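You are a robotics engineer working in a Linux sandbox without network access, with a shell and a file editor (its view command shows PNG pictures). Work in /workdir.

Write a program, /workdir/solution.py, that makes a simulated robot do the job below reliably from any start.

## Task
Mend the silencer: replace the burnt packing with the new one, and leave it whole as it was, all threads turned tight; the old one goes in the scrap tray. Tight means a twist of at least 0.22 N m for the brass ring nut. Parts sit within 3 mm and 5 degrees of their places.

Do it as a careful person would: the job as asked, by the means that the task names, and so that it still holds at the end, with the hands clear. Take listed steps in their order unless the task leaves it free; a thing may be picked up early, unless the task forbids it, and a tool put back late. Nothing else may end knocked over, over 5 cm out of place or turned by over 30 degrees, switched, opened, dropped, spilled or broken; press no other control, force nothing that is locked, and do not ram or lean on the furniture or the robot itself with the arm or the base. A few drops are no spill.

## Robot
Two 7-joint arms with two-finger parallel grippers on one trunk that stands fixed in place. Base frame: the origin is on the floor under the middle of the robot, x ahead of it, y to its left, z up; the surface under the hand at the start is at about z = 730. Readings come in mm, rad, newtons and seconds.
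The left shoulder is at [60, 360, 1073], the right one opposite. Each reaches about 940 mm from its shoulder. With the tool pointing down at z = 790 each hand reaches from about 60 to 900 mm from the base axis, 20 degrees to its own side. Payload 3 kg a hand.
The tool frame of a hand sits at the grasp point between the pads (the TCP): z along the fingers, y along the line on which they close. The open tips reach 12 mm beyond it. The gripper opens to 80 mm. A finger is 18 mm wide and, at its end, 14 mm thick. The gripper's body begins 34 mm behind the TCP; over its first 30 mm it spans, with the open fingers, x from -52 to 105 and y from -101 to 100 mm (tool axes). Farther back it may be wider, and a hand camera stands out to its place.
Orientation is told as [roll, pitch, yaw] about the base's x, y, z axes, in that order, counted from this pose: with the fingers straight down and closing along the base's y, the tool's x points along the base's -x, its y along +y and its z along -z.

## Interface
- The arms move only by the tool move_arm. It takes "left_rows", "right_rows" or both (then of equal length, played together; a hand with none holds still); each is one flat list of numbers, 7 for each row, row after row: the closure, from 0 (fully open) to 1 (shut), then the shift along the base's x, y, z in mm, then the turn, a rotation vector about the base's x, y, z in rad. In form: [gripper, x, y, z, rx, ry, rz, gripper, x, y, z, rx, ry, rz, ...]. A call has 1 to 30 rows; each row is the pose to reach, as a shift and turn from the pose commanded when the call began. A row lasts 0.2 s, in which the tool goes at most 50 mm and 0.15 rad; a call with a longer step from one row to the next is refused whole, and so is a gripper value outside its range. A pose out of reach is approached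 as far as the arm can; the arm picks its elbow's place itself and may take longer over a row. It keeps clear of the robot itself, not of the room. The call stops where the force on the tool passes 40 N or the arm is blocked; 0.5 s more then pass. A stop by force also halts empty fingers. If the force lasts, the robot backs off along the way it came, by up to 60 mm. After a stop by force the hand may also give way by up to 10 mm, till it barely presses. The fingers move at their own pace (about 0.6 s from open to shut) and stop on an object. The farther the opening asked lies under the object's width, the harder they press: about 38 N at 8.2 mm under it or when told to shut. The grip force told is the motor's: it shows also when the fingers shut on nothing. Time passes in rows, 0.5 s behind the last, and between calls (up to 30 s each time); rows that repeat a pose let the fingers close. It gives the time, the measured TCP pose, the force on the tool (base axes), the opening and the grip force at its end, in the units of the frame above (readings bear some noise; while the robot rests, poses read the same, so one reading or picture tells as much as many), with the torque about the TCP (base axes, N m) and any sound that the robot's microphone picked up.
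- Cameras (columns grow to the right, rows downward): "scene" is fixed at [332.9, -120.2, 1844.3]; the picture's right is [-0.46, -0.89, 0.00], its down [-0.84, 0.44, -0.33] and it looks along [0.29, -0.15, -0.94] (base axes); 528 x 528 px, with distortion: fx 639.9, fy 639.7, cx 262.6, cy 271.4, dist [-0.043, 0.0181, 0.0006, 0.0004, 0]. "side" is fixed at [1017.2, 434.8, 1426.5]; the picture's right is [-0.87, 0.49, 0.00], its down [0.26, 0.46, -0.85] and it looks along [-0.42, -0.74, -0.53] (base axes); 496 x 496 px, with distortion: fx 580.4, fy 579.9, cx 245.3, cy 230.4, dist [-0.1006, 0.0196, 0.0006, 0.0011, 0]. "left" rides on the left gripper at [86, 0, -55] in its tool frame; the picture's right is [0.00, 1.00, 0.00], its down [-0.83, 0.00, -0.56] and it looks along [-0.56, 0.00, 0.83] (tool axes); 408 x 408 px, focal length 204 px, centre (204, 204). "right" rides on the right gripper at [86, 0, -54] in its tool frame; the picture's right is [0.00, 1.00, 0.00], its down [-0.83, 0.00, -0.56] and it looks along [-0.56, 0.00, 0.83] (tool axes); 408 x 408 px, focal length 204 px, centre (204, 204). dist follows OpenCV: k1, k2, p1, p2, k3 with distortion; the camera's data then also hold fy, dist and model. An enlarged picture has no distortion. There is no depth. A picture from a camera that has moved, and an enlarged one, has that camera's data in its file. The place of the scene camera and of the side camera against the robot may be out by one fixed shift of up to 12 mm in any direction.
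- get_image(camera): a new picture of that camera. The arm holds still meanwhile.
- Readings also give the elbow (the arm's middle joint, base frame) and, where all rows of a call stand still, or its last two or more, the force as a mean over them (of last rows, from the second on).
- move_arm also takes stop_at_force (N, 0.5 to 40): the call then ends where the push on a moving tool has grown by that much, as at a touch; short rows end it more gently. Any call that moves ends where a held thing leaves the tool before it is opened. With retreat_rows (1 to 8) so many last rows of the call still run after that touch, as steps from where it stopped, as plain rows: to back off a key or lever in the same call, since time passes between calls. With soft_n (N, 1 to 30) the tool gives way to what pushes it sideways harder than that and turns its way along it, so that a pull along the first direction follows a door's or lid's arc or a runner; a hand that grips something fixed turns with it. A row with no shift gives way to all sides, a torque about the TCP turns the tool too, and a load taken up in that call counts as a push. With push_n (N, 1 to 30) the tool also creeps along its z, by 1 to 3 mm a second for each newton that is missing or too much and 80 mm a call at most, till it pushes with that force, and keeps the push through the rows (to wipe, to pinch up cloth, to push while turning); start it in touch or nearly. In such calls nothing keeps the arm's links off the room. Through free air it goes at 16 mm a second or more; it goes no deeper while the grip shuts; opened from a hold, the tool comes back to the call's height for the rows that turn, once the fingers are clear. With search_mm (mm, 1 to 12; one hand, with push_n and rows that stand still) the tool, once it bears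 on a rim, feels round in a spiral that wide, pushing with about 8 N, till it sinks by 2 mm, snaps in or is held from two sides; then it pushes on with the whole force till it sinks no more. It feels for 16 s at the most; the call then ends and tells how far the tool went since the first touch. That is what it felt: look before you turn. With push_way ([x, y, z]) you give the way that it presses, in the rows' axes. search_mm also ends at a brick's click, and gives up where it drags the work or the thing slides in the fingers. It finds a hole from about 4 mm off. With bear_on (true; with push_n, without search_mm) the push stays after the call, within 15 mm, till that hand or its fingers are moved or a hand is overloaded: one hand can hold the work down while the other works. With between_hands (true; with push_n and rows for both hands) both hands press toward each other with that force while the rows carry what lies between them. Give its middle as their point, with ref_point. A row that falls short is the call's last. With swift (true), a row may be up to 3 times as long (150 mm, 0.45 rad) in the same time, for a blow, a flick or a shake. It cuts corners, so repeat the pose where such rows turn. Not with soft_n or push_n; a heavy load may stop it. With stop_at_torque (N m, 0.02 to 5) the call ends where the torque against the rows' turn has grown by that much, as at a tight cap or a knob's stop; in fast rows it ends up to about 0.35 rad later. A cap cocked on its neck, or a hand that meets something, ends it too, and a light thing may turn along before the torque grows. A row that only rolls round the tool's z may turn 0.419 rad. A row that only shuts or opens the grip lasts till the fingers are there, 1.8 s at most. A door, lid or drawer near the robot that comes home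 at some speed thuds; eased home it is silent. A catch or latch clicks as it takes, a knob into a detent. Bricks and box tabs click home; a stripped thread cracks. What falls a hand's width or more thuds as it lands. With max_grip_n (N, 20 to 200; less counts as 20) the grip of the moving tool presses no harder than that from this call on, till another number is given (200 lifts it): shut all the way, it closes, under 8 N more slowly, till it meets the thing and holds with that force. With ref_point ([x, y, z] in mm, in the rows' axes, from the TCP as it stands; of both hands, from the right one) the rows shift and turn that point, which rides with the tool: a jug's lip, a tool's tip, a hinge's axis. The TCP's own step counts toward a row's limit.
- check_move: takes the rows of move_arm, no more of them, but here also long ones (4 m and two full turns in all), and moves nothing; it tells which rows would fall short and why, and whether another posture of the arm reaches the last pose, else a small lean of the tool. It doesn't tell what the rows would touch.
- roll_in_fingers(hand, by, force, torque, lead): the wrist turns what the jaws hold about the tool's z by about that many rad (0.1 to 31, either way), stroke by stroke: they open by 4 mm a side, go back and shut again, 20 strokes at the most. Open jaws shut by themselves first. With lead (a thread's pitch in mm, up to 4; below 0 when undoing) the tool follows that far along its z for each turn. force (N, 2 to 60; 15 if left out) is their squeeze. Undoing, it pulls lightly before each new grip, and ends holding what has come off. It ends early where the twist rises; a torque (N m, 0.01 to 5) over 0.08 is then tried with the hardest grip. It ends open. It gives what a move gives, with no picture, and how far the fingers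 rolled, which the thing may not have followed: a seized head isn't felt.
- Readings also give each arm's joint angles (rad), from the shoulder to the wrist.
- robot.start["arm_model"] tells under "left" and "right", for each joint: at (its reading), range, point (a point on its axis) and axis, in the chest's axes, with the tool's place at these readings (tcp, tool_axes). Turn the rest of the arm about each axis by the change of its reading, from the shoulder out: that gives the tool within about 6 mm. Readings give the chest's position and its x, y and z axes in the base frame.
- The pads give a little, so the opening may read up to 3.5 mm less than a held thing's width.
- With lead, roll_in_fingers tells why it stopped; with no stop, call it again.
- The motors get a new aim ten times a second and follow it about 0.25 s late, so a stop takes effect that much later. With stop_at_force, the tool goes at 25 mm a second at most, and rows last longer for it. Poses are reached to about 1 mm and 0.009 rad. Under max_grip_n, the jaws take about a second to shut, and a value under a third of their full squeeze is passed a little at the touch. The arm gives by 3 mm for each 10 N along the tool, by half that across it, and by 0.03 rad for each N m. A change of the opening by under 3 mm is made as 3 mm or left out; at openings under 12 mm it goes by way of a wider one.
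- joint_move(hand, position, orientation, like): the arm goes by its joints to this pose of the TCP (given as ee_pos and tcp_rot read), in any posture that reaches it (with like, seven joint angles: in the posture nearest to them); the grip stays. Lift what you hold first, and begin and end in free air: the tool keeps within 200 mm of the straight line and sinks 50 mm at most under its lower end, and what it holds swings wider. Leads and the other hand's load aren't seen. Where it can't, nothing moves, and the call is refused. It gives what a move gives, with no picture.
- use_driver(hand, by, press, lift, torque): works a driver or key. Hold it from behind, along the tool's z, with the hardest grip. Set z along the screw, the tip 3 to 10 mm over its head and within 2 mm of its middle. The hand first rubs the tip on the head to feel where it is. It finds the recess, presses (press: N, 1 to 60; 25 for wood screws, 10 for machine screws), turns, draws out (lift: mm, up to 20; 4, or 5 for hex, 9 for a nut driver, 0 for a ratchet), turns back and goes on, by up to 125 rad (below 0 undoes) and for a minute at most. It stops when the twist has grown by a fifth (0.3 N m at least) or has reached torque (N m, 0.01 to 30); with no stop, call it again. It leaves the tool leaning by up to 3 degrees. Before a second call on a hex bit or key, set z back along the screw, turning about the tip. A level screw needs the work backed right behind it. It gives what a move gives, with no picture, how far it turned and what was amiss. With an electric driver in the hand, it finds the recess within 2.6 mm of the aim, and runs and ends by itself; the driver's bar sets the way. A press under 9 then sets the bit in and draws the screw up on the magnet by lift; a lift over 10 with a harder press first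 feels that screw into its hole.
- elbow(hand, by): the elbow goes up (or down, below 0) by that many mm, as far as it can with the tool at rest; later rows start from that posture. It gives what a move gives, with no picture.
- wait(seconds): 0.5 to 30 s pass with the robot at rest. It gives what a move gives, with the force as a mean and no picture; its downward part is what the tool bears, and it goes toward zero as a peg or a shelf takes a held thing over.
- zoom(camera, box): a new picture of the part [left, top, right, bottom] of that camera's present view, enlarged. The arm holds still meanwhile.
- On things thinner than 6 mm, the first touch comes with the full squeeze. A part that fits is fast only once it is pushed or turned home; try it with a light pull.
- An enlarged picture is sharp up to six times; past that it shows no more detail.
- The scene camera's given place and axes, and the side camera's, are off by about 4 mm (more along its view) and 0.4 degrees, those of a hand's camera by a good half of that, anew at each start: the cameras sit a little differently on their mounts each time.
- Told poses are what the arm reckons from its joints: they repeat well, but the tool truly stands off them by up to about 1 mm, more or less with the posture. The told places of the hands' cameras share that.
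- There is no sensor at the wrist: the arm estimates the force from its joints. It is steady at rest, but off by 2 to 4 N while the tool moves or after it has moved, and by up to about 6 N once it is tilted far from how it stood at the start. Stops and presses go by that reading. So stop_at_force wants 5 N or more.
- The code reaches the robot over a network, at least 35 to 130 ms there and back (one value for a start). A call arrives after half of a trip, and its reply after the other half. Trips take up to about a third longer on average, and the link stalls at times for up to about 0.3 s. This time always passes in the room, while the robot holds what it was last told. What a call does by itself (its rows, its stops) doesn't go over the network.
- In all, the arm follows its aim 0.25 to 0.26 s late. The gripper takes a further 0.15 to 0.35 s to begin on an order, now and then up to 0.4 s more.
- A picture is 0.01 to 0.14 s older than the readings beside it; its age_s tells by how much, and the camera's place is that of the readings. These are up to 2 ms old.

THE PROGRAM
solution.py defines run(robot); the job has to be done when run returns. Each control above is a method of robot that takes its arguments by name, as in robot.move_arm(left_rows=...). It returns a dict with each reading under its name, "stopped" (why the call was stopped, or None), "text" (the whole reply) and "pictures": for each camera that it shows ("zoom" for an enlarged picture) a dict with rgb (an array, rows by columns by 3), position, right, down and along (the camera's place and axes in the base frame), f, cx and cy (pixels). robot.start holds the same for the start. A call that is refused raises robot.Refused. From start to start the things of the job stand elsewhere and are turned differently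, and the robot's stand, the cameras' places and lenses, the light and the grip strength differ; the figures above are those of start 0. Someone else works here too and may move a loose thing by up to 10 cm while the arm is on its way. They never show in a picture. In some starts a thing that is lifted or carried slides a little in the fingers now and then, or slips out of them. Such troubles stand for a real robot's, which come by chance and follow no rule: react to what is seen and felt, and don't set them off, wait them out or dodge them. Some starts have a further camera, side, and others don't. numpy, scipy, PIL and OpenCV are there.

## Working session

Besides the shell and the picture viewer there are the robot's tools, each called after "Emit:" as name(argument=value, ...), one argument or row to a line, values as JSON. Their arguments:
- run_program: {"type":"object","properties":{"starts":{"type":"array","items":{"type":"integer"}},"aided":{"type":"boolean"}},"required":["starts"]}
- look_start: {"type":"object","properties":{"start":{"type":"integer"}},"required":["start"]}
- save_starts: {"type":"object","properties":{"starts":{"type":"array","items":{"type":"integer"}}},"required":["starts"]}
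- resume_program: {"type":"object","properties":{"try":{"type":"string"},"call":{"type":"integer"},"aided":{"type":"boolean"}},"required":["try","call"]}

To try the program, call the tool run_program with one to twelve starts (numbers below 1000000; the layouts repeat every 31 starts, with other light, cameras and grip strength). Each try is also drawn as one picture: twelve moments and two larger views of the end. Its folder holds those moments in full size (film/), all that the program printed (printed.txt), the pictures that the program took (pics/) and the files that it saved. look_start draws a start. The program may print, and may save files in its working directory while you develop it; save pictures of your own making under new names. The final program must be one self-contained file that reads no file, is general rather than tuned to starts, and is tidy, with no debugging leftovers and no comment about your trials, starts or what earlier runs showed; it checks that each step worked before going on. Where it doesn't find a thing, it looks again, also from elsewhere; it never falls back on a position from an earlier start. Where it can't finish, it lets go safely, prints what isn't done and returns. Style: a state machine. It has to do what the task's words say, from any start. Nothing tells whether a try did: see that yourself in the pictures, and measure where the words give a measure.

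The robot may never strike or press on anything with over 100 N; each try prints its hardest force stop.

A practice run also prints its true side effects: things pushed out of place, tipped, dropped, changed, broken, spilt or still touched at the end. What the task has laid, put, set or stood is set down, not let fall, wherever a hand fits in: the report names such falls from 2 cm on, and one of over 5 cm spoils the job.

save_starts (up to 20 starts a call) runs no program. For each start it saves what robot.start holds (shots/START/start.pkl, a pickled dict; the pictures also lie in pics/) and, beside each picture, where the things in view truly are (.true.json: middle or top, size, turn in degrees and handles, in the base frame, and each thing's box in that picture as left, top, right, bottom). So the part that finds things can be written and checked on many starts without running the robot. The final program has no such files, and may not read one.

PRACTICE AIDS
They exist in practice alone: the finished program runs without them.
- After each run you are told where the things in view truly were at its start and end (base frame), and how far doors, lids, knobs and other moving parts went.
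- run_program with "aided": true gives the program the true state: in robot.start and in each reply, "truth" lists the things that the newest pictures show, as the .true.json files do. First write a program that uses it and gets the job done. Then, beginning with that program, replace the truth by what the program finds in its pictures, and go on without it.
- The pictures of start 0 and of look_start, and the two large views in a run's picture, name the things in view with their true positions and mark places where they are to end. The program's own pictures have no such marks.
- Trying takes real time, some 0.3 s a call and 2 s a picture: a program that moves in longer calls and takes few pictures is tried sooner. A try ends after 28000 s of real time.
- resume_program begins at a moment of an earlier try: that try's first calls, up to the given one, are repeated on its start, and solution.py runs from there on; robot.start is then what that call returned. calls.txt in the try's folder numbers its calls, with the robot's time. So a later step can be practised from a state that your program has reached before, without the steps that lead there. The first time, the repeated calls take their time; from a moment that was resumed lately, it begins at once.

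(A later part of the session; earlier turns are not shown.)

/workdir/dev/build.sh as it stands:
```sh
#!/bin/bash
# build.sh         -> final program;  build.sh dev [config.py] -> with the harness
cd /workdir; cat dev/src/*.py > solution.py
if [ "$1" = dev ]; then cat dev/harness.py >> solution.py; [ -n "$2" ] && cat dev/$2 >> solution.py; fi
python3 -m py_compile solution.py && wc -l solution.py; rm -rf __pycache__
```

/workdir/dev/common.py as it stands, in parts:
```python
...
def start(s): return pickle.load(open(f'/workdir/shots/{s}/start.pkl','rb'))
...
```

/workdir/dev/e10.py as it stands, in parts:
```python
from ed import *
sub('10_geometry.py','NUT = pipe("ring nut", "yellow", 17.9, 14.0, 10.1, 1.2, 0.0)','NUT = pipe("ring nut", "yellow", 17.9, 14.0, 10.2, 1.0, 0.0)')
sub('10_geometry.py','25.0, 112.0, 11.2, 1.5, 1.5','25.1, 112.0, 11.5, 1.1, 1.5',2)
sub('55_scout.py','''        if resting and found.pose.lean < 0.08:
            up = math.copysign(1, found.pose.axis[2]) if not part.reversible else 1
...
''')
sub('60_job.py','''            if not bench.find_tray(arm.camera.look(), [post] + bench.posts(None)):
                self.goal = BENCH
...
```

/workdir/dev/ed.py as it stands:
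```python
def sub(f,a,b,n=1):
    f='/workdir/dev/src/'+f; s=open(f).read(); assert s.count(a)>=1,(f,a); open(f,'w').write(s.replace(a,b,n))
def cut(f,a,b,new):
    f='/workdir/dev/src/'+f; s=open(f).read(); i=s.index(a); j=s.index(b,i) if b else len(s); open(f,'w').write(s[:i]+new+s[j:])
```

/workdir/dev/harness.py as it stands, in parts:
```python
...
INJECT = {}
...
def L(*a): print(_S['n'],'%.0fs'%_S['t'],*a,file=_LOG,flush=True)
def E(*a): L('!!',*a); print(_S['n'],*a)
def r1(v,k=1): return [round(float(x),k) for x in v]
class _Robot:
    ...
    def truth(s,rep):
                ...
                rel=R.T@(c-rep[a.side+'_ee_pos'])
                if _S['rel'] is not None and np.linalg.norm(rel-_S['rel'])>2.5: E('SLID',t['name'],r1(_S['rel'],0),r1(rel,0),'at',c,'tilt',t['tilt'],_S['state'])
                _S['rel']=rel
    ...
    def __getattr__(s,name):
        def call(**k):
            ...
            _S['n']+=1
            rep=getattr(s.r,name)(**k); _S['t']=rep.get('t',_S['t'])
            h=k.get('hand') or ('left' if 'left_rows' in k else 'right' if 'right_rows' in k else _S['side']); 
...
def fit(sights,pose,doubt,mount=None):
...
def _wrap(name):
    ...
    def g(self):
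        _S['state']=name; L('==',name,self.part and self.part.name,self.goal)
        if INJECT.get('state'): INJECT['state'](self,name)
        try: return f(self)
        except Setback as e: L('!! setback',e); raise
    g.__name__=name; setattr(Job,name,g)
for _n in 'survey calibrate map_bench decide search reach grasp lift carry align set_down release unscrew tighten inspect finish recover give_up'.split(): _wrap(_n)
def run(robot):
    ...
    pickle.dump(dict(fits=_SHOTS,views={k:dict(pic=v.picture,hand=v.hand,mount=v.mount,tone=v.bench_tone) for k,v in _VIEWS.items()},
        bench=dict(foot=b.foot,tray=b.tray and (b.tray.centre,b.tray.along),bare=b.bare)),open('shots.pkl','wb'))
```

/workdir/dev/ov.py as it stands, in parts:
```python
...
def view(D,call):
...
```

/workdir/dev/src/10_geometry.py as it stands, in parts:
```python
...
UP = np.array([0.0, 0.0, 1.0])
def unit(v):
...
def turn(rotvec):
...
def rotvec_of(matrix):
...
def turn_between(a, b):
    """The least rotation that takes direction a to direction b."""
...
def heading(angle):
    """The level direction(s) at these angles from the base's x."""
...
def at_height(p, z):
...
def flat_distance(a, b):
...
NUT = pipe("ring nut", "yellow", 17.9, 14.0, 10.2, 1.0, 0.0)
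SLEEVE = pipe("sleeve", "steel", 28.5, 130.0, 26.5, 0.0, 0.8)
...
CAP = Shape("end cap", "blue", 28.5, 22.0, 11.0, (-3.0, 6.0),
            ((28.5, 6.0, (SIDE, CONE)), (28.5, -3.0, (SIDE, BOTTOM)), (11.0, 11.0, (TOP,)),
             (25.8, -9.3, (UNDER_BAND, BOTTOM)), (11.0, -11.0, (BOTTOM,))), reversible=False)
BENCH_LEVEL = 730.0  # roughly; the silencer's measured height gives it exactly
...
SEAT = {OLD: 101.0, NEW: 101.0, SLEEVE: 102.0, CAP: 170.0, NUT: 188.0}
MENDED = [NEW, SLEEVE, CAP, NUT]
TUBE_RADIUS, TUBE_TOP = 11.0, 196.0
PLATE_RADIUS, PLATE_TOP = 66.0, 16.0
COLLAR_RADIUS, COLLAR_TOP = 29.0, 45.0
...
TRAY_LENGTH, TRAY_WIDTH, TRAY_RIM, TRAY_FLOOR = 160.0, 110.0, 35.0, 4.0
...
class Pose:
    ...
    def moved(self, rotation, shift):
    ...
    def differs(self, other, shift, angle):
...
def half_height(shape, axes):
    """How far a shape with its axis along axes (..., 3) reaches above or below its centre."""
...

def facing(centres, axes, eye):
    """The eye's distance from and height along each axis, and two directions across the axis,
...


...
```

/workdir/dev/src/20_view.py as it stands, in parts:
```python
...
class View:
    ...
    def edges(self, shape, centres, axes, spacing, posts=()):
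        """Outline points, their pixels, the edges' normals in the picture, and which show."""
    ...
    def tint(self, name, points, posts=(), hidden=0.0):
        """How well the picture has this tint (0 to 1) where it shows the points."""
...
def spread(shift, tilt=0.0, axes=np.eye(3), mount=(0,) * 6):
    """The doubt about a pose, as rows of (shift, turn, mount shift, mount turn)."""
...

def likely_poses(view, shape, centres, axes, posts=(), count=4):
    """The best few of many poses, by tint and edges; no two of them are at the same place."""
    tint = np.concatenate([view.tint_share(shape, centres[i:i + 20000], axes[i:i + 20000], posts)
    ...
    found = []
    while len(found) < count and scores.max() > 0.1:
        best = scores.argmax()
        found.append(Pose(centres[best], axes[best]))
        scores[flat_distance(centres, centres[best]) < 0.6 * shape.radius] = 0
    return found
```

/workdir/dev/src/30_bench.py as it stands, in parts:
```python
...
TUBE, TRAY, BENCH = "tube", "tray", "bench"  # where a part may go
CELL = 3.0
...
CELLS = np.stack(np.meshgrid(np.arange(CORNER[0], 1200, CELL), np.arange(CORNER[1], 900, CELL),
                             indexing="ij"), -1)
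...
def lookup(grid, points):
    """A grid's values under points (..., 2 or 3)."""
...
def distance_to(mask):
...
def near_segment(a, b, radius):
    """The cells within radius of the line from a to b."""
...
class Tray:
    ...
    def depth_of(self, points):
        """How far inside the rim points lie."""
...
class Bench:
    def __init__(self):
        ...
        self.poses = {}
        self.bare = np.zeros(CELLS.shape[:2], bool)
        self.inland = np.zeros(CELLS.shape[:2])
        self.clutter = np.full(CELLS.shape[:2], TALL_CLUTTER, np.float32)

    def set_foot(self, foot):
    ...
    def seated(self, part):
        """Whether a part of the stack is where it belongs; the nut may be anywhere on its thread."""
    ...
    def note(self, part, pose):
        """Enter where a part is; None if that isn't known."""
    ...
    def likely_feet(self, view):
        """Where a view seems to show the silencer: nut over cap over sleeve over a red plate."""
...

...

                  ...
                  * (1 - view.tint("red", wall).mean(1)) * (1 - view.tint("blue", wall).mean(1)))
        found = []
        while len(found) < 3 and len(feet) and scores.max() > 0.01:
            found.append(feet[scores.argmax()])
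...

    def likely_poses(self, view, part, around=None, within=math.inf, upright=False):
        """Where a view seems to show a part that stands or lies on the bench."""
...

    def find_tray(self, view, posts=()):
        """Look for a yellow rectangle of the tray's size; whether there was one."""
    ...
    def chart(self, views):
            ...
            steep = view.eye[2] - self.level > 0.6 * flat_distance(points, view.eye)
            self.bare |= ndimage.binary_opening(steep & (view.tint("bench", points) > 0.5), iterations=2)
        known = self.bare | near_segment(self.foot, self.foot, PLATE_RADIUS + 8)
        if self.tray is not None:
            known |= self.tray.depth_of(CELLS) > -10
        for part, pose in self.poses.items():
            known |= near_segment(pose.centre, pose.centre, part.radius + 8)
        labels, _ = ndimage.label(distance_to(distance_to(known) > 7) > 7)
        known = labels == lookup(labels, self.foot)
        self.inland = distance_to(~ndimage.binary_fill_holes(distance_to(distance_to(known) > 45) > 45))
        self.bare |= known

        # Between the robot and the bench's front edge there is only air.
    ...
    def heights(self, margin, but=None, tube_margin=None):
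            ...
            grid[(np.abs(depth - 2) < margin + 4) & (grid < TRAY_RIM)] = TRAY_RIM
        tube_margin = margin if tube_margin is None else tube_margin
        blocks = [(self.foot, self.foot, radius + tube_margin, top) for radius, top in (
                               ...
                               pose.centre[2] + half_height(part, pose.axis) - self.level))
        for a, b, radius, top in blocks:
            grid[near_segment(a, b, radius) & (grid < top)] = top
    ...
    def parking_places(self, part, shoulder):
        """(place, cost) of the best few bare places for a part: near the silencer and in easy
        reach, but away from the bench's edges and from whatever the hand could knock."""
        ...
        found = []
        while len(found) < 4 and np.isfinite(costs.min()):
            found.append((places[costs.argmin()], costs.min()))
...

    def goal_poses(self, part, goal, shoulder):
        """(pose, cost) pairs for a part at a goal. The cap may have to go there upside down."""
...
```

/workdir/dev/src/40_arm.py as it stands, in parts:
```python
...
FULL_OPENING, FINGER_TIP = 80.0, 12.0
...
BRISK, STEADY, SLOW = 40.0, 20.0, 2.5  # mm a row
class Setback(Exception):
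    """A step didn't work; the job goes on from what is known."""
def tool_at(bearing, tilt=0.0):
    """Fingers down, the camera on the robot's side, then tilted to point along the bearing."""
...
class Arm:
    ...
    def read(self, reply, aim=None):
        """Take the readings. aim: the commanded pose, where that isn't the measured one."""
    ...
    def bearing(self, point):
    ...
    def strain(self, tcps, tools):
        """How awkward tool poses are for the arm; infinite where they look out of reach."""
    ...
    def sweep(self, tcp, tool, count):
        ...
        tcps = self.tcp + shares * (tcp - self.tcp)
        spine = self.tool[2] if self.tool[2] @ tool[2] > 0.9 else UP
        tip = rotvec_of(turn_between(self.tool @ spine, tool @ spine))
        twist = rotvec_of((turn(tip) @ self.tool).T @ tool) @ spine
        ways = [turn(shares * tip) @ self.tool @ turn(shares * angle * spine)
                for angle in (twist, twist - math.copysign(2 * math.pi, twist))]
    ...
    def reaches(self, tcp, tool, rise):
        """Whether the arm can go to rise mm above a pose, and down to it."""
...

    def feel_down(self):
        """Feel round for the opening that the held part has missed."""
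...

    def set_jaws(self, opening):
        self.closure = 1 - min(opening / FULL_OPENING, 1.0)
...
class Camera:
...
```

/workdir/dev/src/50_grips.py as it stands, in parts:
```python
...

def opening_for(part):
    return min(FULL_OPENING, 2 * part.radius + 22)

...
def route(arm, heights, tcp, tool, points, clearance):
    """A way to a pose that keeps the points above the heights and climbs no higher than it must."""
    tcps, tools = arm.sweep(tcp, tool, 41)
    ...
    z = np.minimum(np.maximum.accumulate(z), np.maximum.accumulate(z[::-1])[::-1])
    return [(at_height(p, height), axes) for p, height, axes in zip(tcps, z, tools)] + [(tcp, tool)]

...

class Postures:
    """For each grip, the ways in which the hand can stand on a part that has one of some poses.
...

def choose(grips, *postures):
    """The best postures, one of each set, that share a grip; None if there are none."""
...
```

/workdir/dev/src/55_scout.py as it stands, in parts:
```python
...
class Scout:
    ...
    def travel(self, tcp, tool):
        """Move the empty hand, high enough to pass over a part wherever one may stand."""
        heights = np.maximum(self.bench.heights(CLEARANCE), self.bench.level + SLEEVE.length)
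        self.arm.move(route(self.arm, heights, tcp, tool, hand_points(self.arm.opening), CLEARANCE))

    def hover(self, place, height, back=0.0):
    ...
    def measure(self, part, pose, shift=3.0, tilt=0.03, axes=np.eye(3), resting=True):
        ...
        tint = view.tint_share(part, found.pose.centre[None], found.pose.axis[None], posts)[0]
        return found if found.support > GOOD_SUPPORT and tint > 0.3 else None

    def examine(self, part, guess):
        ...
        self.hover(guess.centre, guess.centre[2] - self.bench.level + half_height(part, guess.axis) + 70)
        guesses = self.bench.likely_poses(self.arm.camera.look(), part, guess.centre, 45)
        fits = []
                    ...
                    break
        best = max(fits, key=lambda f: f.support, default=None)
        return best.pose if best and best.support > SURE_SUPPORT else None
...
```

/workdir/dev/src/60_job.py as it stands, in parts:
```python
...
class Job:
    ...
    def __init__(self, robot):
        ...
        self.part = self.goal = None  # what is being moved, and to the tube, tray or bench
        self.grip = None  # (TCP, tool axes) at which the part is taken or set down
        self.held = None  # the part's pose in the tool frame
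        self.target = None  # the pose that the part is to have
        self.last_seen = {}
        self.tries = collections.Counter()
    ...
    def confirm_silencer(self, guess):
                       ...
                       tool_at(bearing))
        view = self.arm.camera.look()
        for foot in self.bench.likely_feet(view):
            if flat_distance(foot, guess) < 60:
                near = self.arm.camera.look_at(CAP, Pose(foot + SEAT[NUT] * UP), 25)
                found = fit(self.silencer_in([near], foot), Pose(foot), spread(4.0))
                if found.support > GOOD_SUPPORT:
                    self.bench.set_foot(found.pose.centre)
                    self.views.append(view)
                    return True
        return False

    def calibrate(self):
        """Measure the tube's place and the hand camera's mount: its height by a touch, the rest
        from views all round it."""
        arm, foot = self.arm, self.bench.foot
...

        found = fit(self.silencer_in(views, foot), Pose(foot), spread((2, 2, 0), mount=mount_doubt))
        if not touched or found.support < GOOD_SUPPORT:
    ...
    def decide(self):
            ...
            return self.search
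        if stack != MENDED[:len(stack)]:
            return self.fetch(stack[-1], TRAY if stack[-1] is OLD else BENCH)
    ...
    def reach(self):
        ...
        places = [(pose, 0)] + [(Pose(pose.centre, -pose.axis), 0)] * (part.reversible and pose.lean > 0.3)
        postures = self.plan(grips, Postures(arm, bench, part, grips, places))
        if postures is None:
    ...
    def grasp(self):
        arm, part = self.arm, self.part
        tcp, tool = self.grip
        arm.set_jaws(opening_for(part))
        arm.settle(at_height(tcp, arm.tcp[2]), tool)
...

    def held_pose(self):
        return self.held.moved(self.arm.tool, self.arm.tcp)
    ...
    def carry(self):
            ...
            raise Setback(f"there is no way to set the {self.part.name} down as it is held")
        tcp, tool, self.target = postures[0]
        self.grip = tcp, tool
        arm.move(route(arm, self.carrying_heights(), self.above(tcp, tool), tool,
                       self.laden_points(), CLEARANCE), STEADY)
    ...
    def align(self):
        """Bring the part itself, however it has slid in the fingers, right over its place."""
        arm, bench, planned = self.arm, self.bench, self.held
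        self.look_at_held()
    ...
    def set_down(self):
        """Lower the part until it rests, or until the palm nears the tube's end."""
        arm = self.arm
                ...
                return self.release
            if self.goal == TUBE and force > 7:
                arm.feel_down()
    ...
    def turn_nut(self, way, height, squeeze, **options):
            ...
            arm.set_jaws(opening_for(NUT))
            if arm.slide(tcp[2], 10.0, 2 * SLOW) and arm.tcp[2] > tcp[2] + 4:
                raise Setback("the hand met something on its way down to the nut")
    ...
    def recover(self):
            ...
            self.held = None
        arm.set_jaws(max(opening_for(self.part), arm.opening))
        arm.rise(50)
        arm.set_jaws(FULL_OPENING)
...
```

View /workdir/dev/t.png

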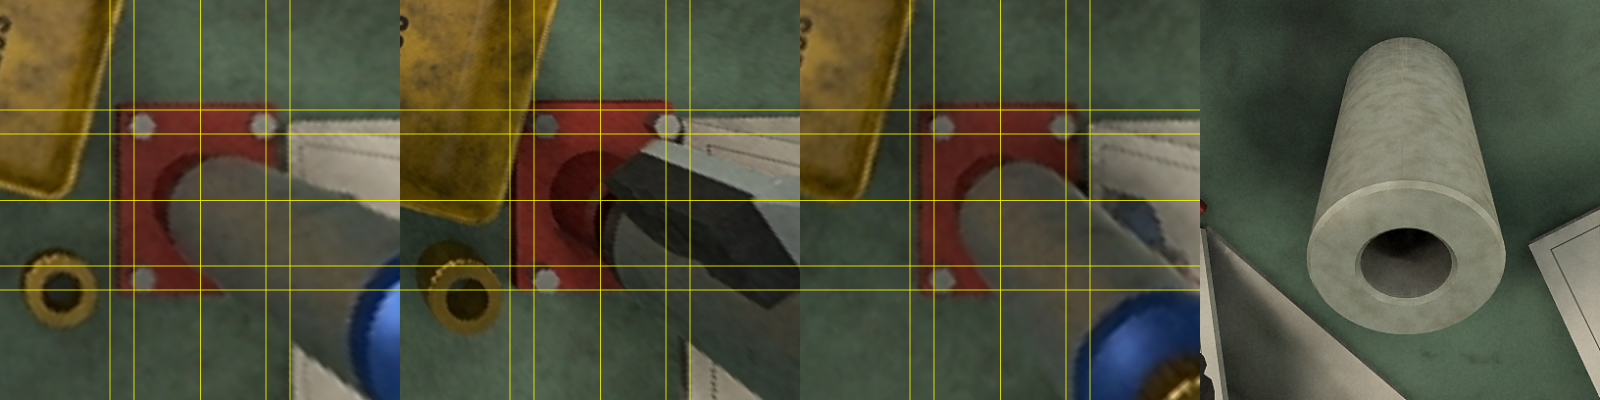

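```bash
cd /workdir/dev; cp -r src src_018; cat > e11.py <<'E'
from ed import *
# ---- view
sub('20_view.py','''def likely_poses(view, shape, centres, axes, posts=(), count=4):
    """The best few of many poses, by tint and edges; no two of them are at the same place."""''',
'''def likely_poses(view, shape, centres, axes, posts=(), turned=2.0):
    """The best few of many poses, by tint and edges. Two of them are at the same place only if
    their axes are turned against each other by more than this angle."""''')
sub('20_view.py','len(found) < count and','len(found) < 4 and')
sub('20_view.py','''        scores[flat_distance(centres, centres[best]) < 0.6 * shape.radius] = 0
''','''        scores[(flat_distance(centres, centres[best]) < 0.6 * shape.radius)
               & (np.abs(axes @ axes[best]) > math.cos(turned))] = 0
''')
# ---- geometry
sub('10_geometry.py','PLATE_RADIUS, PLATE_TOP = 66.0, 16.0','PLATE_RADIUS, PLATE_FACE, PLATE_TOP = 66.0, 10.0, 16.0')
sub('10_geometry.py','''def facing(''','''def spine(shape, pose):
    """Points on a shape's axis that come within its radius of all of it, seen from above."""
    span = pose.axis * max(shape.length / 2 - shape.radius / 2, 0)
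    return np.linspace(pose.centre - span, pose.centre + span, 5)


def facing(''')
# ---- bench
sub('30_bench.py','''        self.bare = np.zeros(CELLS.shape[:2], bool)
        self.inland = np.zeros(CELLS.shape[:2])
''','''        self.green = np.zeros(CELLS.shape[:2], bool)  # seen as bare bench
        self.known = self.green.copy()  # bare, or under the silencer, the tray or a part
        self.inland = np.zeros(CELLS.shape[:2])  # the distance from the bench's edge
        self.from_plate = None
''')
cut('30_bench.py','    def likely_poses(self','    def find_tray','''    def likely_poses(self, view, part, around=None, leaning=False):
        """Where a view seems to show a part that is on the tube or stands or lies on the bench,
        or else one that leans on something; anywhere, or only around a place."""
        places = self.places(4 if part is NUT else 5, around, math.inf if around is None else 45)
        free = (lookup(self.inland, places) > 0) & (flat_distance(places, self.foot) > part.radius + 15)
        for other, pose in self.poses.items():
            if other is not part and other not in self.stack:
                free &= flat_distance(places, pose.centre) > other.radius
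        places = places[free]
        places[:, 2] += (PLATE_FACE * (lookup(self.from_plate, places) == 0)
                         + TRAY_FLOOR * (self.tray.depth_of(places) > 0))
        ring = heading(np.arange(24) * math.pi / 12)
        if leaning:
            axes = np.vstack([math.cos(lean) * UP + math.sin(lean) * ring for lean in np.arange(1, 6) * 0.26])
        else:
            axes = np.vstack([UP, ring[:12]])
        if not part.reversible:
            axes = np.vstack([axes, -axes])
        posts = self.posts(part)
        rim = 0.7 * part.radius * heading(np.arange(3) * 2.1)
        threaded = self.foot + np.outer(np.arange(SEAT[part], TUBE_TOP + part.length / 2 + 3, 2), UP)
        centres = []
        for axis in axes:
            resting = places + half_height(part, axis) * UP
            centres.append(np.vstack([resting[view.tint(part.tint, resting[:, None] + rim, posts).max(1) > 0.3],
                                      threaded[:len(threaded) * int(abs(axis[2]) > 0.8)]]))
        axes = np.repeat(axes, [len(c) for c in centres], 0)
        return likely_poses(view, part, np.vstack(centres), axes, posts, 2.0 if around is None else 0.4)

''')
sub('30_bench.py','''            self.bare |= ndimage.binary_opening(steep & (view.tint("bench", points) > 0.5), iterations=2)
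        known = self.bare | near_segment(self.foot, self.foot, PLATE_RADIUS + 8)
''','''            self.green |= ndimage.binary_opening(steep & (view.tint("bench", points) > 0.5), iterations=2)
        from_tube = flat_distance(CELLS, self.foot)
        self.from_plate = distance_to((from_tube < PLATE_RADIUS) & ~self.green | (from_tube < 40))
        known = self.known | self.green | (from_tube < PLATE_RADIUS + 8)
''')
sub('30_bench.py','''            known |= near_segment(pose.centre, pose.centre, part.radius + 8)
''','''            known |= near_segment(*spine(part, pose)[[0, -1]], part.radius + 8)
''')
sub('30_bench.py','        self.bare |= known\n','        self.known |= known\n')
cut('30_bench.py','        tube_margin = margin if','        for a, b, radius, top in blocks','''        grid[(self.from_plate <= margin) & (grid < PLATE_TOP)] = PLATE_TOP
        tube_margin = margin if tube_margin is None else tube_margin
        blocks = [(self.foot, self.foot, COLLAR_RADIUS + tube_margin, COLLAR_TOP),
                  (self.foot, self.foot, TUBE_RADIUS + tube_margin, TUBE_TOP)]
        for part, pose in self.poses.items():
            if part is not but:
                blocks.append((*spine(part, pose)[[0, -1]],
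                               part.radius + (tube_margin if part in self.stack else margin),
                               pose.centre[2] + half_height(part, pose.axis) - self.level))
''')
cut('30_bench.py','        """(place, cost) of the best few bare','        found = []\n        while len(found) < 4 and np','''        """(place, cost) of the best few bare places for a part: near the silencer, in easy reach
        and with nothing below the way there, but away from the bench's edges and from whatever
        the hand could knock."""
        heights = self.heights(0, part) - self.level
        places = self.places(12, self.foot, 400)
        rooms = distance_to(heights > 1)
        room, from_tall = lookup(rooms, places), lookup(distance_to(heights > 70), places)
        inland, reach = lookup(self.inland, places), flat_distance(places, shoulder)
        ways = np.linspace(self.foot, places, 20)
        crossed = (lookup(rooms, ways) < part.radius + 10) & (lookup(self.from_plate, ways) > part.radius + 10)
        costs = (0.1 * flat_distance(places, self.foot) + 0.3 * np.maximum(130 - inland, 0)
                 + 0.5 * np.maximum(125 - from_tall, 0) + 0.6 * np.maximum(part.radius + 55 - room, 0)
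                 + 0.3 * np.maximum(reach - 740, 0) + 0.3 * np.maximum(480 - reach, 0)
                 + 4 * np.sum(crossed, 0))
        costs[(inland < 55) | (room < part.radius + 12)] = np.inf
''')
sub('30_bench.py','''    def goal_poses(''','''    def ways_out(self, part):
        """Level shifts, the best first, that meet nothing and leave a part with more room."""
        pose = self.poses[part]
        bottom = pose.centre[2] - half_height(part, pose.axis)
        rooms = np.minimum(distance_to(self.heights(0, part) > bottom + 9), self.inland)
        shifts = heading(np.arange(24) * math.pi / 12)[:, None] * np.arange(0, 95, 5.0)[:, None]
        room = lookup(rooms, shifts[:, :, None] + spine(part, pose)).min(-1)
        free = np.minimum.accumulate(room, 1) > min(room[0, 0], part.radius) - CELL
        gains = np.where(free, np.minimum(room, 80) - room[0, 0] - 0.1 * np.linalg.norm(shifts, axis=-1), 0)
        return [shifts[way, gains[way].argmax()] for way in np.argsort(-gains.max(1)) if gains[way].max() > 4]

    def goal_poses(''')
# ---- arm
sub('40_arm.py','''        spine = self.tool[2] if self.tool[2] @ tool[2] > 0.9 else UP
        tip = rotvec_of(turn_between(self.tool @ spine, tool @ spine))
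        twist = rotvec_of((turn(tip) @ self.tool).T @ tool) @ spine
        ways = [turn(shares * tip) @ self.tool @ turn(shares * angle * spine)''','''        pivot = self.tool[2] if self.tool[2] @ tool[2] > 0.9 else UP
        tip = rotvec_of(turn_between(self.tool @ pivot, tool @ pivot))
        twist = rotvec_of((turn(tip) @ self.tool).T @ tool) @ pivot
        ways = [turn(shares * tip) @ self.tool @ turn(shares * angle * pivot)''')
sub('40_arm.py','''    def set_jaws(self''','''    def rub(self, shift):
        """Move level while pressing down lightly."""
        tcp, tool = self.aim
        shares = np.clip(np.arange(-3, 27) / max(np.linalg.norm(shift) / 4, 1), 0, 1)
        self.play([(tcp + share * shift, tool) for share in shares], push_n=7.0, push_way=[0, 0, -1])
        self.aim = self.tcp, self.tool

    def set_jaws(self''')
# ---- grips
sub('50_grips.py','''def opening_for(part):
    return min(FULL_OPENING, 2 * part.radius + 22)''','''def opening_for(part, snug=False):
    return min(FULL_OPENING, 2 * part.radius + (9 if snug else 22))''')
sub('50_grips.py','''    """A way to a pose that keeps the points above the heights and climbs no higher than it must."""''',
'''    """A way to a pose, or to a point over it, that keeps the points above the heights and climbs
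    no higher than it must."""''')
sub('50_grips.py',' for p, height, axes in zip(tcps, z, tools)] + [(tcp, tool)]',' for p, height, axes in zip(tcps, z, tools)]')
cut('50_grips.py','class Postures:','def choose(','''Posture = collections.namedtuple("Posture", "tcp tool pose floor")  # floor: the TCP's least height


class Postures:
    """For each grip, the ways in which the hand can stand on a part that has one of some poses.

    places: (pose, cost) pairs. With drop, the hand may stop that far above a pose. With snug, the
    fingers open less and may come closer to other things.
    """

    def __init__(self, arm, bench, part, grips, places, drop=0.0, snug=False):
        self.arm, self.grips, self.poses, self.rises = arm, grips, [], []
        points = hand_points(opening_for(part, snug), 2 * part.radius)
        columns, maps = [], {}
        for pose, cost in places:
            on_tube = bench.on_tube(pose)
            if on_tube not in maps:
                maps[on_tube] = [bench.heights(margin, part, 2.0 if on_tube else None)
                                 for margin in ((2, 6) if snug else (5, 15))]
            first = arm.bearing(pose.centre) if pose.lean < 0.3 else math.atan2(*pose.axis[1::-1])
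            spins = turn_between(UP, pose.axis) @ turn(np.outer(first + np.arange(24) * math.pi / 12, UP))
            tools = spins @ grips.tools[:, None]
            tcps = pose.centre + np.einsum("sij,gj->gsi", spins, grips.tcps)
            rise = 50.0
            if on_tube:
                rise = max(rise, bench.level + TUBE_TOP + 20 + part.length / 2 - pose.centre[2])
            costs = cost + np.maximum(arm.strain(tcps, tools), arm.strain(tcps + rise * UP, tools))
            costs[(tools[..., 2, 2] > 0.1) | (np.abs(tools[..., 2, 1]) > 0.33)] = np.inf
            costs += 40 * np.abs(tools[..., 2, 1])
            open_ = np.isfinite(costs)
            tight, roomy = (lift_needed(heights, tcps[open_], tools[open_], points) + 0.9
                            for heights in maps[on_tube])
            floors = tcps[..., 2].copy()
            floors[open_] += tight
            tight = np.maximum(tight, 0)
            costs[open_] += np.where(tight > drop, np.inf,
                                     tight * (1 if on_tube else 20) + 25 * (roomy > tight + 0.5))
            tcps[open_] += tight[:, None] * UP
            columns.append((tcps, tools, floors, costs))
            self.poses += [pose] * len(spins)
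            self.rises += [rise] * len(spins)
        self.tcps, self.tools, self.floors, self.costs = (np.concatenate(c, 1) for c in zip(*columns))

    def best(self, grip):
        """The best Posture for a grip, or None if the robot says that it can't reach that one;
        it is then struck off."""
        column = self.costs[grip].argmin()
        tcp, tool = self.tcps[grip, column], self.tools[grip, column]
        if self.arm.reaches(tcp, tool, self.rises[column]):
            return Posture(tcp, tool, self.poses[column], self.floors[grip, column])
        self.costs[np.all(self.grips.tools == self.grips.tools[grip], (1, 2)), column] = np.inf
        return None


''')
s=open('src/50_grips.py').read()
s+='''

def drag_for(arm, bench, part):
    """(TCP, tool axes, shift) for drawing a part into the open under the shut finger tips; None
    if that can't be done."""
    pose = bench.poses[part]
    top = at_height(pose.centre, pose.centre[2] + min(half_height(part, pose.axis), part.radius + 50 * (pose.lean < 0.3)))
    slants = np.repeat([-0.75, -0.5, -0.25, 0, 0.25, 0.5, 0.75], 24)
    tools = np.array([tool_at(spin * math.pi / 12, slant) for spin, slant in enumerate(slants)])
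    tips = np.column_stack([9 * np.sign(slants), 0 * slants, np.full(len(slants), FINGER_TIP)])
    tcps = top - np.einsum("nij,nj->ni", tools, tips)
    tight, roomy = bench.heights(0, part), bench.heights(8, part)
    for shift in bench.ways_out(part):
        costs = 30 * np.abs(slants)
        for share in np.linspace(0, 1, 5):
            way = tcps + share * shift
            costs = costs + arm.strain(way, tools) / 5 + 10 * (lift_needed(roomy, way, tools, HAND) > 0)
            costs[lift_needed(tight, way, tools, hand_points(0)) > 3] = np.inf
        for best in np.argsort(costs)[:3]:
            if np.isfinite(costs[best]) and arm.reaches(tcps[best], tools[best], 50):
                return tcps[best], tools[best], shift
    return None
'''
open('src/50_grips.py','w').write(s)
# ---- scout
sub('55_scout.py','''        """Move the empty hand, high enough to pass over a part wherever one may stand."""
        heights = np.maximum(self.bench.heights(CLEARANCE), self.bench.level + SLEEVE.length)
        self.arm.move(route(self.arm, heights, tcp, tool, hand_points(self.arm.opening), CLEARANCE))
''','''        """Move the empty hand, high enough to pass over a part wherever one may stand, and feel
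        the way down at the end."""
        arm = self.arm
        heights = np.maximum(self.bench.heights(CLEARANCE), self.bench.level + SLEEVE.length)
        arm.move(route(arm, heights, tcp, tool, hand_points(arm.opening), CLEARANCE))
        if arm.aim[0][2] > tcp[2] + 1 and not arm.lower(tcp[2], 2 * SLOW):
            raise Setback("the hand met something on its way down")
''')
sub('40_arm.py','''    def feel_down(self''','''    def lower(self, z, step=SLOW):
        """Go down to this height unless something is in the way; whether the tool got there."""
        return any(not self.slide(z, force, step) or self.tcp[2] < z + 1.5 for force in (7.0, 10.0))

    def feel_down(self''')
sub('55_scout.py','''        return found if found.support > GOOD_SUPPORT and tint > 0.3 else None''','''        return found if found.support > (GOOD_SUPPORT if tint > 0.3 or not resting else 0.7) else None''')
cut('55_scout.py','        guesses = self.bench.likely_poses(self.arm','        best = max(fits','''        view = self.arm.camera.look()
        fits = []
        for pose in (pose for leaning in (False, True)
                     for pose in self.bench.likely_poses(view, part, guess.centre, leaning)[:3]):
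            found = self.measure(part, pose, 4.0, 0.04 if pose.lean < 0.1 else 0.12)
            if found is not None:
                fits.append(found)
                if found.support > 0.8:
                    break
''')
# ---- job
cut('60_job.py','        view = self.arm.camera.look()\n        for foot in self.bench.likely_feet(view):\n            if flat_distance(foot, guess) < 60','    def calibrate','''        view = self.arm.camera.look()
        near = self.arm.camera.look_at(CAP, Pose(guess + SEAT[NUT] * UP), 35)
        nuts = self.bench.places(2, guess, 45) + SEAT[NUT] * UP
        for nut in likely_poses(near, NUT, nuts, np.tile(UP, (len(nuts), 1))):
            foot = nut.centre - SEAT[NUT] * UP
            found = fit(self.silencer_in([near], foot), Pose(foot), spread(4.0))
            if found.support > SURE_SUPPORT:
                self.bench.set_foot(found.pose.centre)
                self.views.append(view)
                return True
        self.bench.level = BENCH_LEVEL
        return False

''')
sub('60_job.py','''        found = fit(self.silencer_in(views, foot), Pose(foot), spread((2, 2, 0), mount=mount_doubt))''',
'''        found = fit(self.silencer_in(views, foot), Pose(foot), spread((2, 2, 0), mount=mount_doubt), found.mount)''')
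sub('60_job.py','''        self.grip = None  # (TCP, tool axes) at which the part is taken or set down
        self.held = None  # the part's pose in the tool frame
        self.target = None  # the pose that the part is to have
''','''        self.posture = None  # in which the hand takes the part, or sets it down
        self.held = None  # the part's pose in the tool frame
        self.cramped = None  # a part for which room is being made
''')
sub('60_job.py','''        if stack != MENDED[:len(stack)]:''','''        if self.cramped is not None:
            part, self.cramped = self.cramped, None
            return self.fetch(part, BENCH)
        if stack != MENDED[:len(stack)]:''')
cut('60_job.py','        postures = self.plan(grips, Postures(arm, bench, part, grips, places))','    def held_pose','''        for snug in (False, True):
            postures = self.plan(grips, Postures(arm, bench, part, grips, places, snug=snug))
            if postures:
                break
        else:
            return self.make_room
        posture = postures[0]
        top = pose.centre[2] + half_height(part, pose.axis)
        arm.set_jaws(opening_for(part, snug))
        self.scout.travel(at_height(posture.tcp, max(posture.tcp[2], top) + 45), posture.tool)
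        self.last_seen[part] = pose.centre
        if not (part in bench.stack and bench.seated(part)):
            found = self.scout.measure(part, pose)
            bench.note(part, found and found.pose)
            if found is None or pose.differs(found.pose, 4.0, 0.06):
                return self.decide
        shift = bench.poses[part].centre - pose.centre
        self.posture = posture._replace(tcp=posture.tcp + shift)
        return self.grasp

    def make_room(self):
        """Draw a part that the fingers can't get round into the open, or else move its neighbour."""
        arm, bench, part = self.arm, self.bench, self.part
        drag = None if part in bench.stack else drag_for(arm, bench, part)
        if drag is None:
            gaps = {other: flat_distance(pose.centre, bench.poses[part].centre)
                    for other, pose in bench.poses.items() if other is not part and other not in bench.stack}
            if not gaps or min(gaps.values()) > 150:
                print(f"The hand can't get at the {part.name}.")
                return self.give_up
            self.cramped = part
            return self.fetch(min(gaps, key=gaps.get), BENCH)
        tcp, tool, shift = drag
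        arm.set_jaws(0)
        self.scout.travel(tcp + 20 * UP, tool)
        self.last_seen[part] = bench.poses[part].centre + shift
        bench.note(part, None)
        if arm.slide(tcp[2] - 8, 6.0, SLOW / 2):
            arm.rub(shift)
        arm.rise(50)
        arm.set_jaws(FULL_OPENING)
        return self.decide

    def grasp(self):
        arm, part = self.arm, self.part
        tcp, tool, _, floor = self.posture
        arm.settle(at_height(tcp, arm.tcp[2]), tool)
        if not arm.lower(max(tcp[2], floor)):
            raise Setback(f"the hand met something on its way down to the {part.name}")
        arm.set_jaws(0)
        if not arm.holds(part):
            raise Setback(f"the fingers didn't close on the {part.name}")
        self.take(self.bench.poses[part])
        self.held = Pose(self.held.centre * (1, 0, 1), unit(self.held.axis * (1, 0, 1)))
        return self.lift

    def take(self, pose):
        """Note that the part, which is at this pose, is now in the hand."""
        self.held = pose.moved(self.arm.tool.T, -self.arm.tool.T @ self.arm.tcp)
        self.bench.note(self.part, None)

''')
sub('60_job.py','''        tcp, tool, self.target = postures[0]
        self.grip = tcp, tool
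''','''        self.posture = postures[0]
        tcp, tool = self.posture.tcp, self.posture.tool
''')
sub('60_job.py','arm, bench, planned = self.arm, self.bench, self.held','arm, bench, planned, target = self.arm, self.bench, self.held, self.posture.pose')
cut('60_job.py','''        """Lower the part until it rests''','''            if self.goal == TUBE and force''','''        """Lower the part until it rests, or until the hand nears the tube's end."""
        arm, floor = self.arm, self.posture.floor
        home = arm.tcp[2] + self.posture.pose.centre[2] - self.held_pose().centre[2]
        for force in (7.0, 10.0, 14.0):
            arm.slide(max(home - 3, floor), force)
            self.check_hold()
            if arm.tcp[2] < max(home, floor) + 3.5:
                return self.release
''')
sub('60_job.py','''        arm, part = self.arm, self.part
        arm.set_jaws(opening_for(part))
        self.held = None''','''        arm, part, target = self.arm, self.part, self.posture.pose
        arm.set_jaws(opening_for(part))
        self.held = None''')
sub('60_job.py','self.target','target',99)
sub('60_job.py','''            if arm.slide(tcp[2], 10.0, 2 * SLOW) and arm.tcp[2] > tcp[2] + 4:''','''            if not arm.lower(tcp[2] + 3):''')
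sub('60_job.py','''        arm.set_jaws(max(opening_for(self.part), arm.opening))
''','''        if arm.closure > 0.99 and arm.opening > 10:
            arm.set_jaws(min(arm.opening + 10, FULL_OPENING))
''')
E
python3 e11.py && sed -i 's/bare=b.bare/green=b.green,known=b.known/; s/reach grasp lift/reach make_room grasp lift/' harness.py
python3 - <<'E'
s=open('/workdir/dev/harness.py').read()
s=s.replace("""            rep=getattr(s.r,name)(**k); _S['t']""","""            rep=(INJECT.get('around') or (lambda r,name,k:getattr(r,name)(**k)))(s.r,name,k); _S['t']""")
s=s.replace("np.linalg.norm(rel-_S['rel'])>2.5: E(","np.linalg.norm(rel-_S['rel'])>2.5: (L if _S['state']=='release' else E)(")
s=s.replace("""_S['state']=name; L('==',name""","""_S['state']=name
        if name=='make_room': E('make_room',self.part.name)
        L('==',name""")
open('/workdir/dev/harness.py','w').write(s)
E
cat > c_drop.py <<'E'

# practice drops: the fingers open for a moment while a part is carried
_R={}
def _around(r,name,k):
    job=_S['job']; key=[a for a in k if a.endswith('_rows')]
    if 'rng' not in _R:
        _R['rng']=np.random.default_rng(int(abs(r.start['left_ee_pos'][0]*10+r.start['right_ee_pos'][1]*1000))); _R['n']=0
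    rng=_R['rng']
    if name=='move_arm' and job and job.held is not None and _R['n']<MOST_INJECT and len(k[key[0]])>=7*8 and rng.random()<P_DROP.get(_S['state'],0)*P_PART.get(job.part,1):
        rows=np.array(k[key[0]]).reshape(-1,7); n=rng.integers(0,len(rows)-3); rows=rows[:n+4]
        rows[n:,0]=1-(2*job.part.radius+7)/80; _R['n']+=1
        r.move_arm(**{**k,key[0]:[float(x) for x in rows.ravel()]})
        rep=r.move_arm(**{key[0]:[1.0,0,0,0,0,0,0]}); rep['stopped']='INJECTED DROP'
        E('INJECT',job.part.name,_S['state'],'from',r1(rep[key[0][:-5]+'_ee_pos'],0))
        return rep
    return getattr(r,name)(**k)
INJECT['around']=_around
MOST_INJECT=4; P_DROP=dict(carry=0.4,lift=0.05,set_down=0.05); P_PART={}
E
./build.sh dev c_drop.py; cat t7.py | head -50
```

```text
1844 solution.py
from common import *
class Fake:
    class Refused(Exception): pass
    def __init__(s,d): s.start=d
    def check_move(s,**k): return {'text':''}
def desc(arm,tcp,tool,pose):
    z=tool[:,2]; sp=arm.posture(tcp,tool)
    tilt=math.acos(np.clip(-z[2],-1,1))*(1 if tool[2,0]<=0 else -1)
    return 'z%.0f t%.2f sp%.0f b%.1f a%.1f r%.1f'%(tcp[2],tilt,*sp)
if __name__=='__main__':
  for s in (map(int,sys.argv[1:]) if sys.argv[1:] else range(31)):
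    d=start(s); T=truths(s); v=View(d['pictures']['scene']); v.bench_tone=v.find_bench_tone()
    b=Bench(); c=at_height(T['brass ring nut']['centre'],730); v.set_mount(np.append(c-b.likely_feet(v)[0],[0,0,0])); b.set_foot(c)
    b.find_tray(v); b.note(NEW,Pose(np.array(T['new packing']['centre'])))
    vs=[v]
    for k in('side','left','right'):
        w=View(d['pictures'][k]); t=w.find_bench_tone()
        if t is not None: w.bench_tone=t; vs.append(w)
    b.chart(vs)
    arm=Arm(Fake(d),'left' if c[1]>0 else 'right'); t0=time.time()
    out=[]
    for part,goal in((NUT,'b'),(CAP,'b'),(SLEEVE,'b'),(OLD,'y'),(NEW,'t'),(SLEEVE,'t'),(CAP,'t'),(NUT,'t')):
        G=grips_on(part)
        if goal=='t': goals=[(Pose(b.seat(part).centre+6*(part is NUT)*UP),0)]
        else: goals=[(Pose(p+part.length/2*UP),k) for p,k in (b.parking_places(part,arm.shoulder) if goal=='b' else b.tray_places(part))]
        r=choose(G,Postures(arm,b,part,G,[(b.poses[part],0)]),Postures(arm,b,part,G,goals,MOST_DROP)) if goals else None
        if r is None: out.append(part.name+' NONE'); b.note(part,goals[0][0] if goals else None); continue
        b.note(part,r[1][2]); out.append(part.name[:8].ljust(9)+desc(arm,*r[0])+' -> '+desc(arm,*r[1])+' '+str((r[1][2].centre-c)[:2].round()))
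    print(s,round(time.time()-t0,1),*(out if sys.argv[1:] else [o for o in out if 'NONE' in o or o.startswith('new')]),sep='\n   ' if sys.argv[1:] else ' ')
```

```bash
cd /workdir/dev; cat > e12.py <<'E'
from ed import *
sub('50_grips.py','''    top = at_height(pose.centre, pose.centre[2] + min(half_height(part, pose.axis), part.radius + 50 * (pose.lean < 0.3)))
''','''    top = pose.centre + UP / max(math.cos(pose.lean) / (part.length / 2), math.sin(pose.lean) / part.radius)
''')
E
python3 e12.py; sed -i 's/def desc(arm,tcp,tool,pose)/def desc(arm,tcp,tool,pose,floor)/' t7.py; python3 t7.py | cut -c1-150 | awk 'NR%3==1 || /NONE/'; ./build.sh dev c_drop.py
```

```text
Still running in the background as job /tmp/bash_jobs.1000/5087d8c9eb45 (pid 3946).
```

```bash
cat /tmp/bash_jobs.1000/5087d8c9eb45/std*
```

```text
0 25.3 new pack z834 t0.00 sp652 b0.9 a0.0 r-0.5 -> z893 t0.00 sp621 b0.9 a0.0 r0.0 [0. 0.]
3 22.2 new pack z834 t0.00 sp619 b0.8 a0.0 r0.0 -> z893 t0.00 sp620 b0.9 a0.0 r0.0 [0. 0.]
6 23.2 new pack z835 t0.20 sp637 b0.6 a0.0 r0.0 -> z894 t0.20 sp575 b0.6 a0.0 r0.0 [0. 0.]
9 20.3 new pack z835 t-0.70 sp705 b0.7 a0.6 r-1.7 -> z892 t-0.70 sp580 b-0.0 a0.2 r-2.6 [0. 0.]
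12 27.5 new pack z835 t0.20 sp622 b0.6 a0.0 r0.0 -> z894 t0.20 sp575 b0.6 a0.0 r0.0 [0. 0.]
15 27.4 new pack z842 t0.20 sp655 b0.7 a0.0 r0.0 -> z894 t0.20 sp575 b0.6 a0.0 r0.0 [0. 0.]
18 19.5 new pack z836 t0.50 sp629 b0.2 a0.0 r0.0 -> z894 t0.50 sp533 b0.1 a0.0 r0.0 [0. 0.]
21 20.2 new pack z836 t0.50 sp622 b0.2 a0.0 r0.0 -> z894 t0.50 sp533 b0.1 a0.0 r0.0 [0. 0.]
24 23.3 new pack z834 t0.00 sp667 b1.0 a0.0 r0.0 -> z893 t0.00 sp615 b0.9 a0.0 r0.0 [0. 0.]
27 21.6 new pack z842 t0.20 sp677 b0.8 a0.1 r0.9 -> z894 t0.20 sp575 b0.6 a0.0 r0.0 [0. 0.]
30 18.4 new pack z835 t0.70 sp649 b0.0 a0.0 r0.0 -> z892 t0.70 sp517 b-0.1 a0.2 r-0.6 [0. 0.]
1844 solution.py
```

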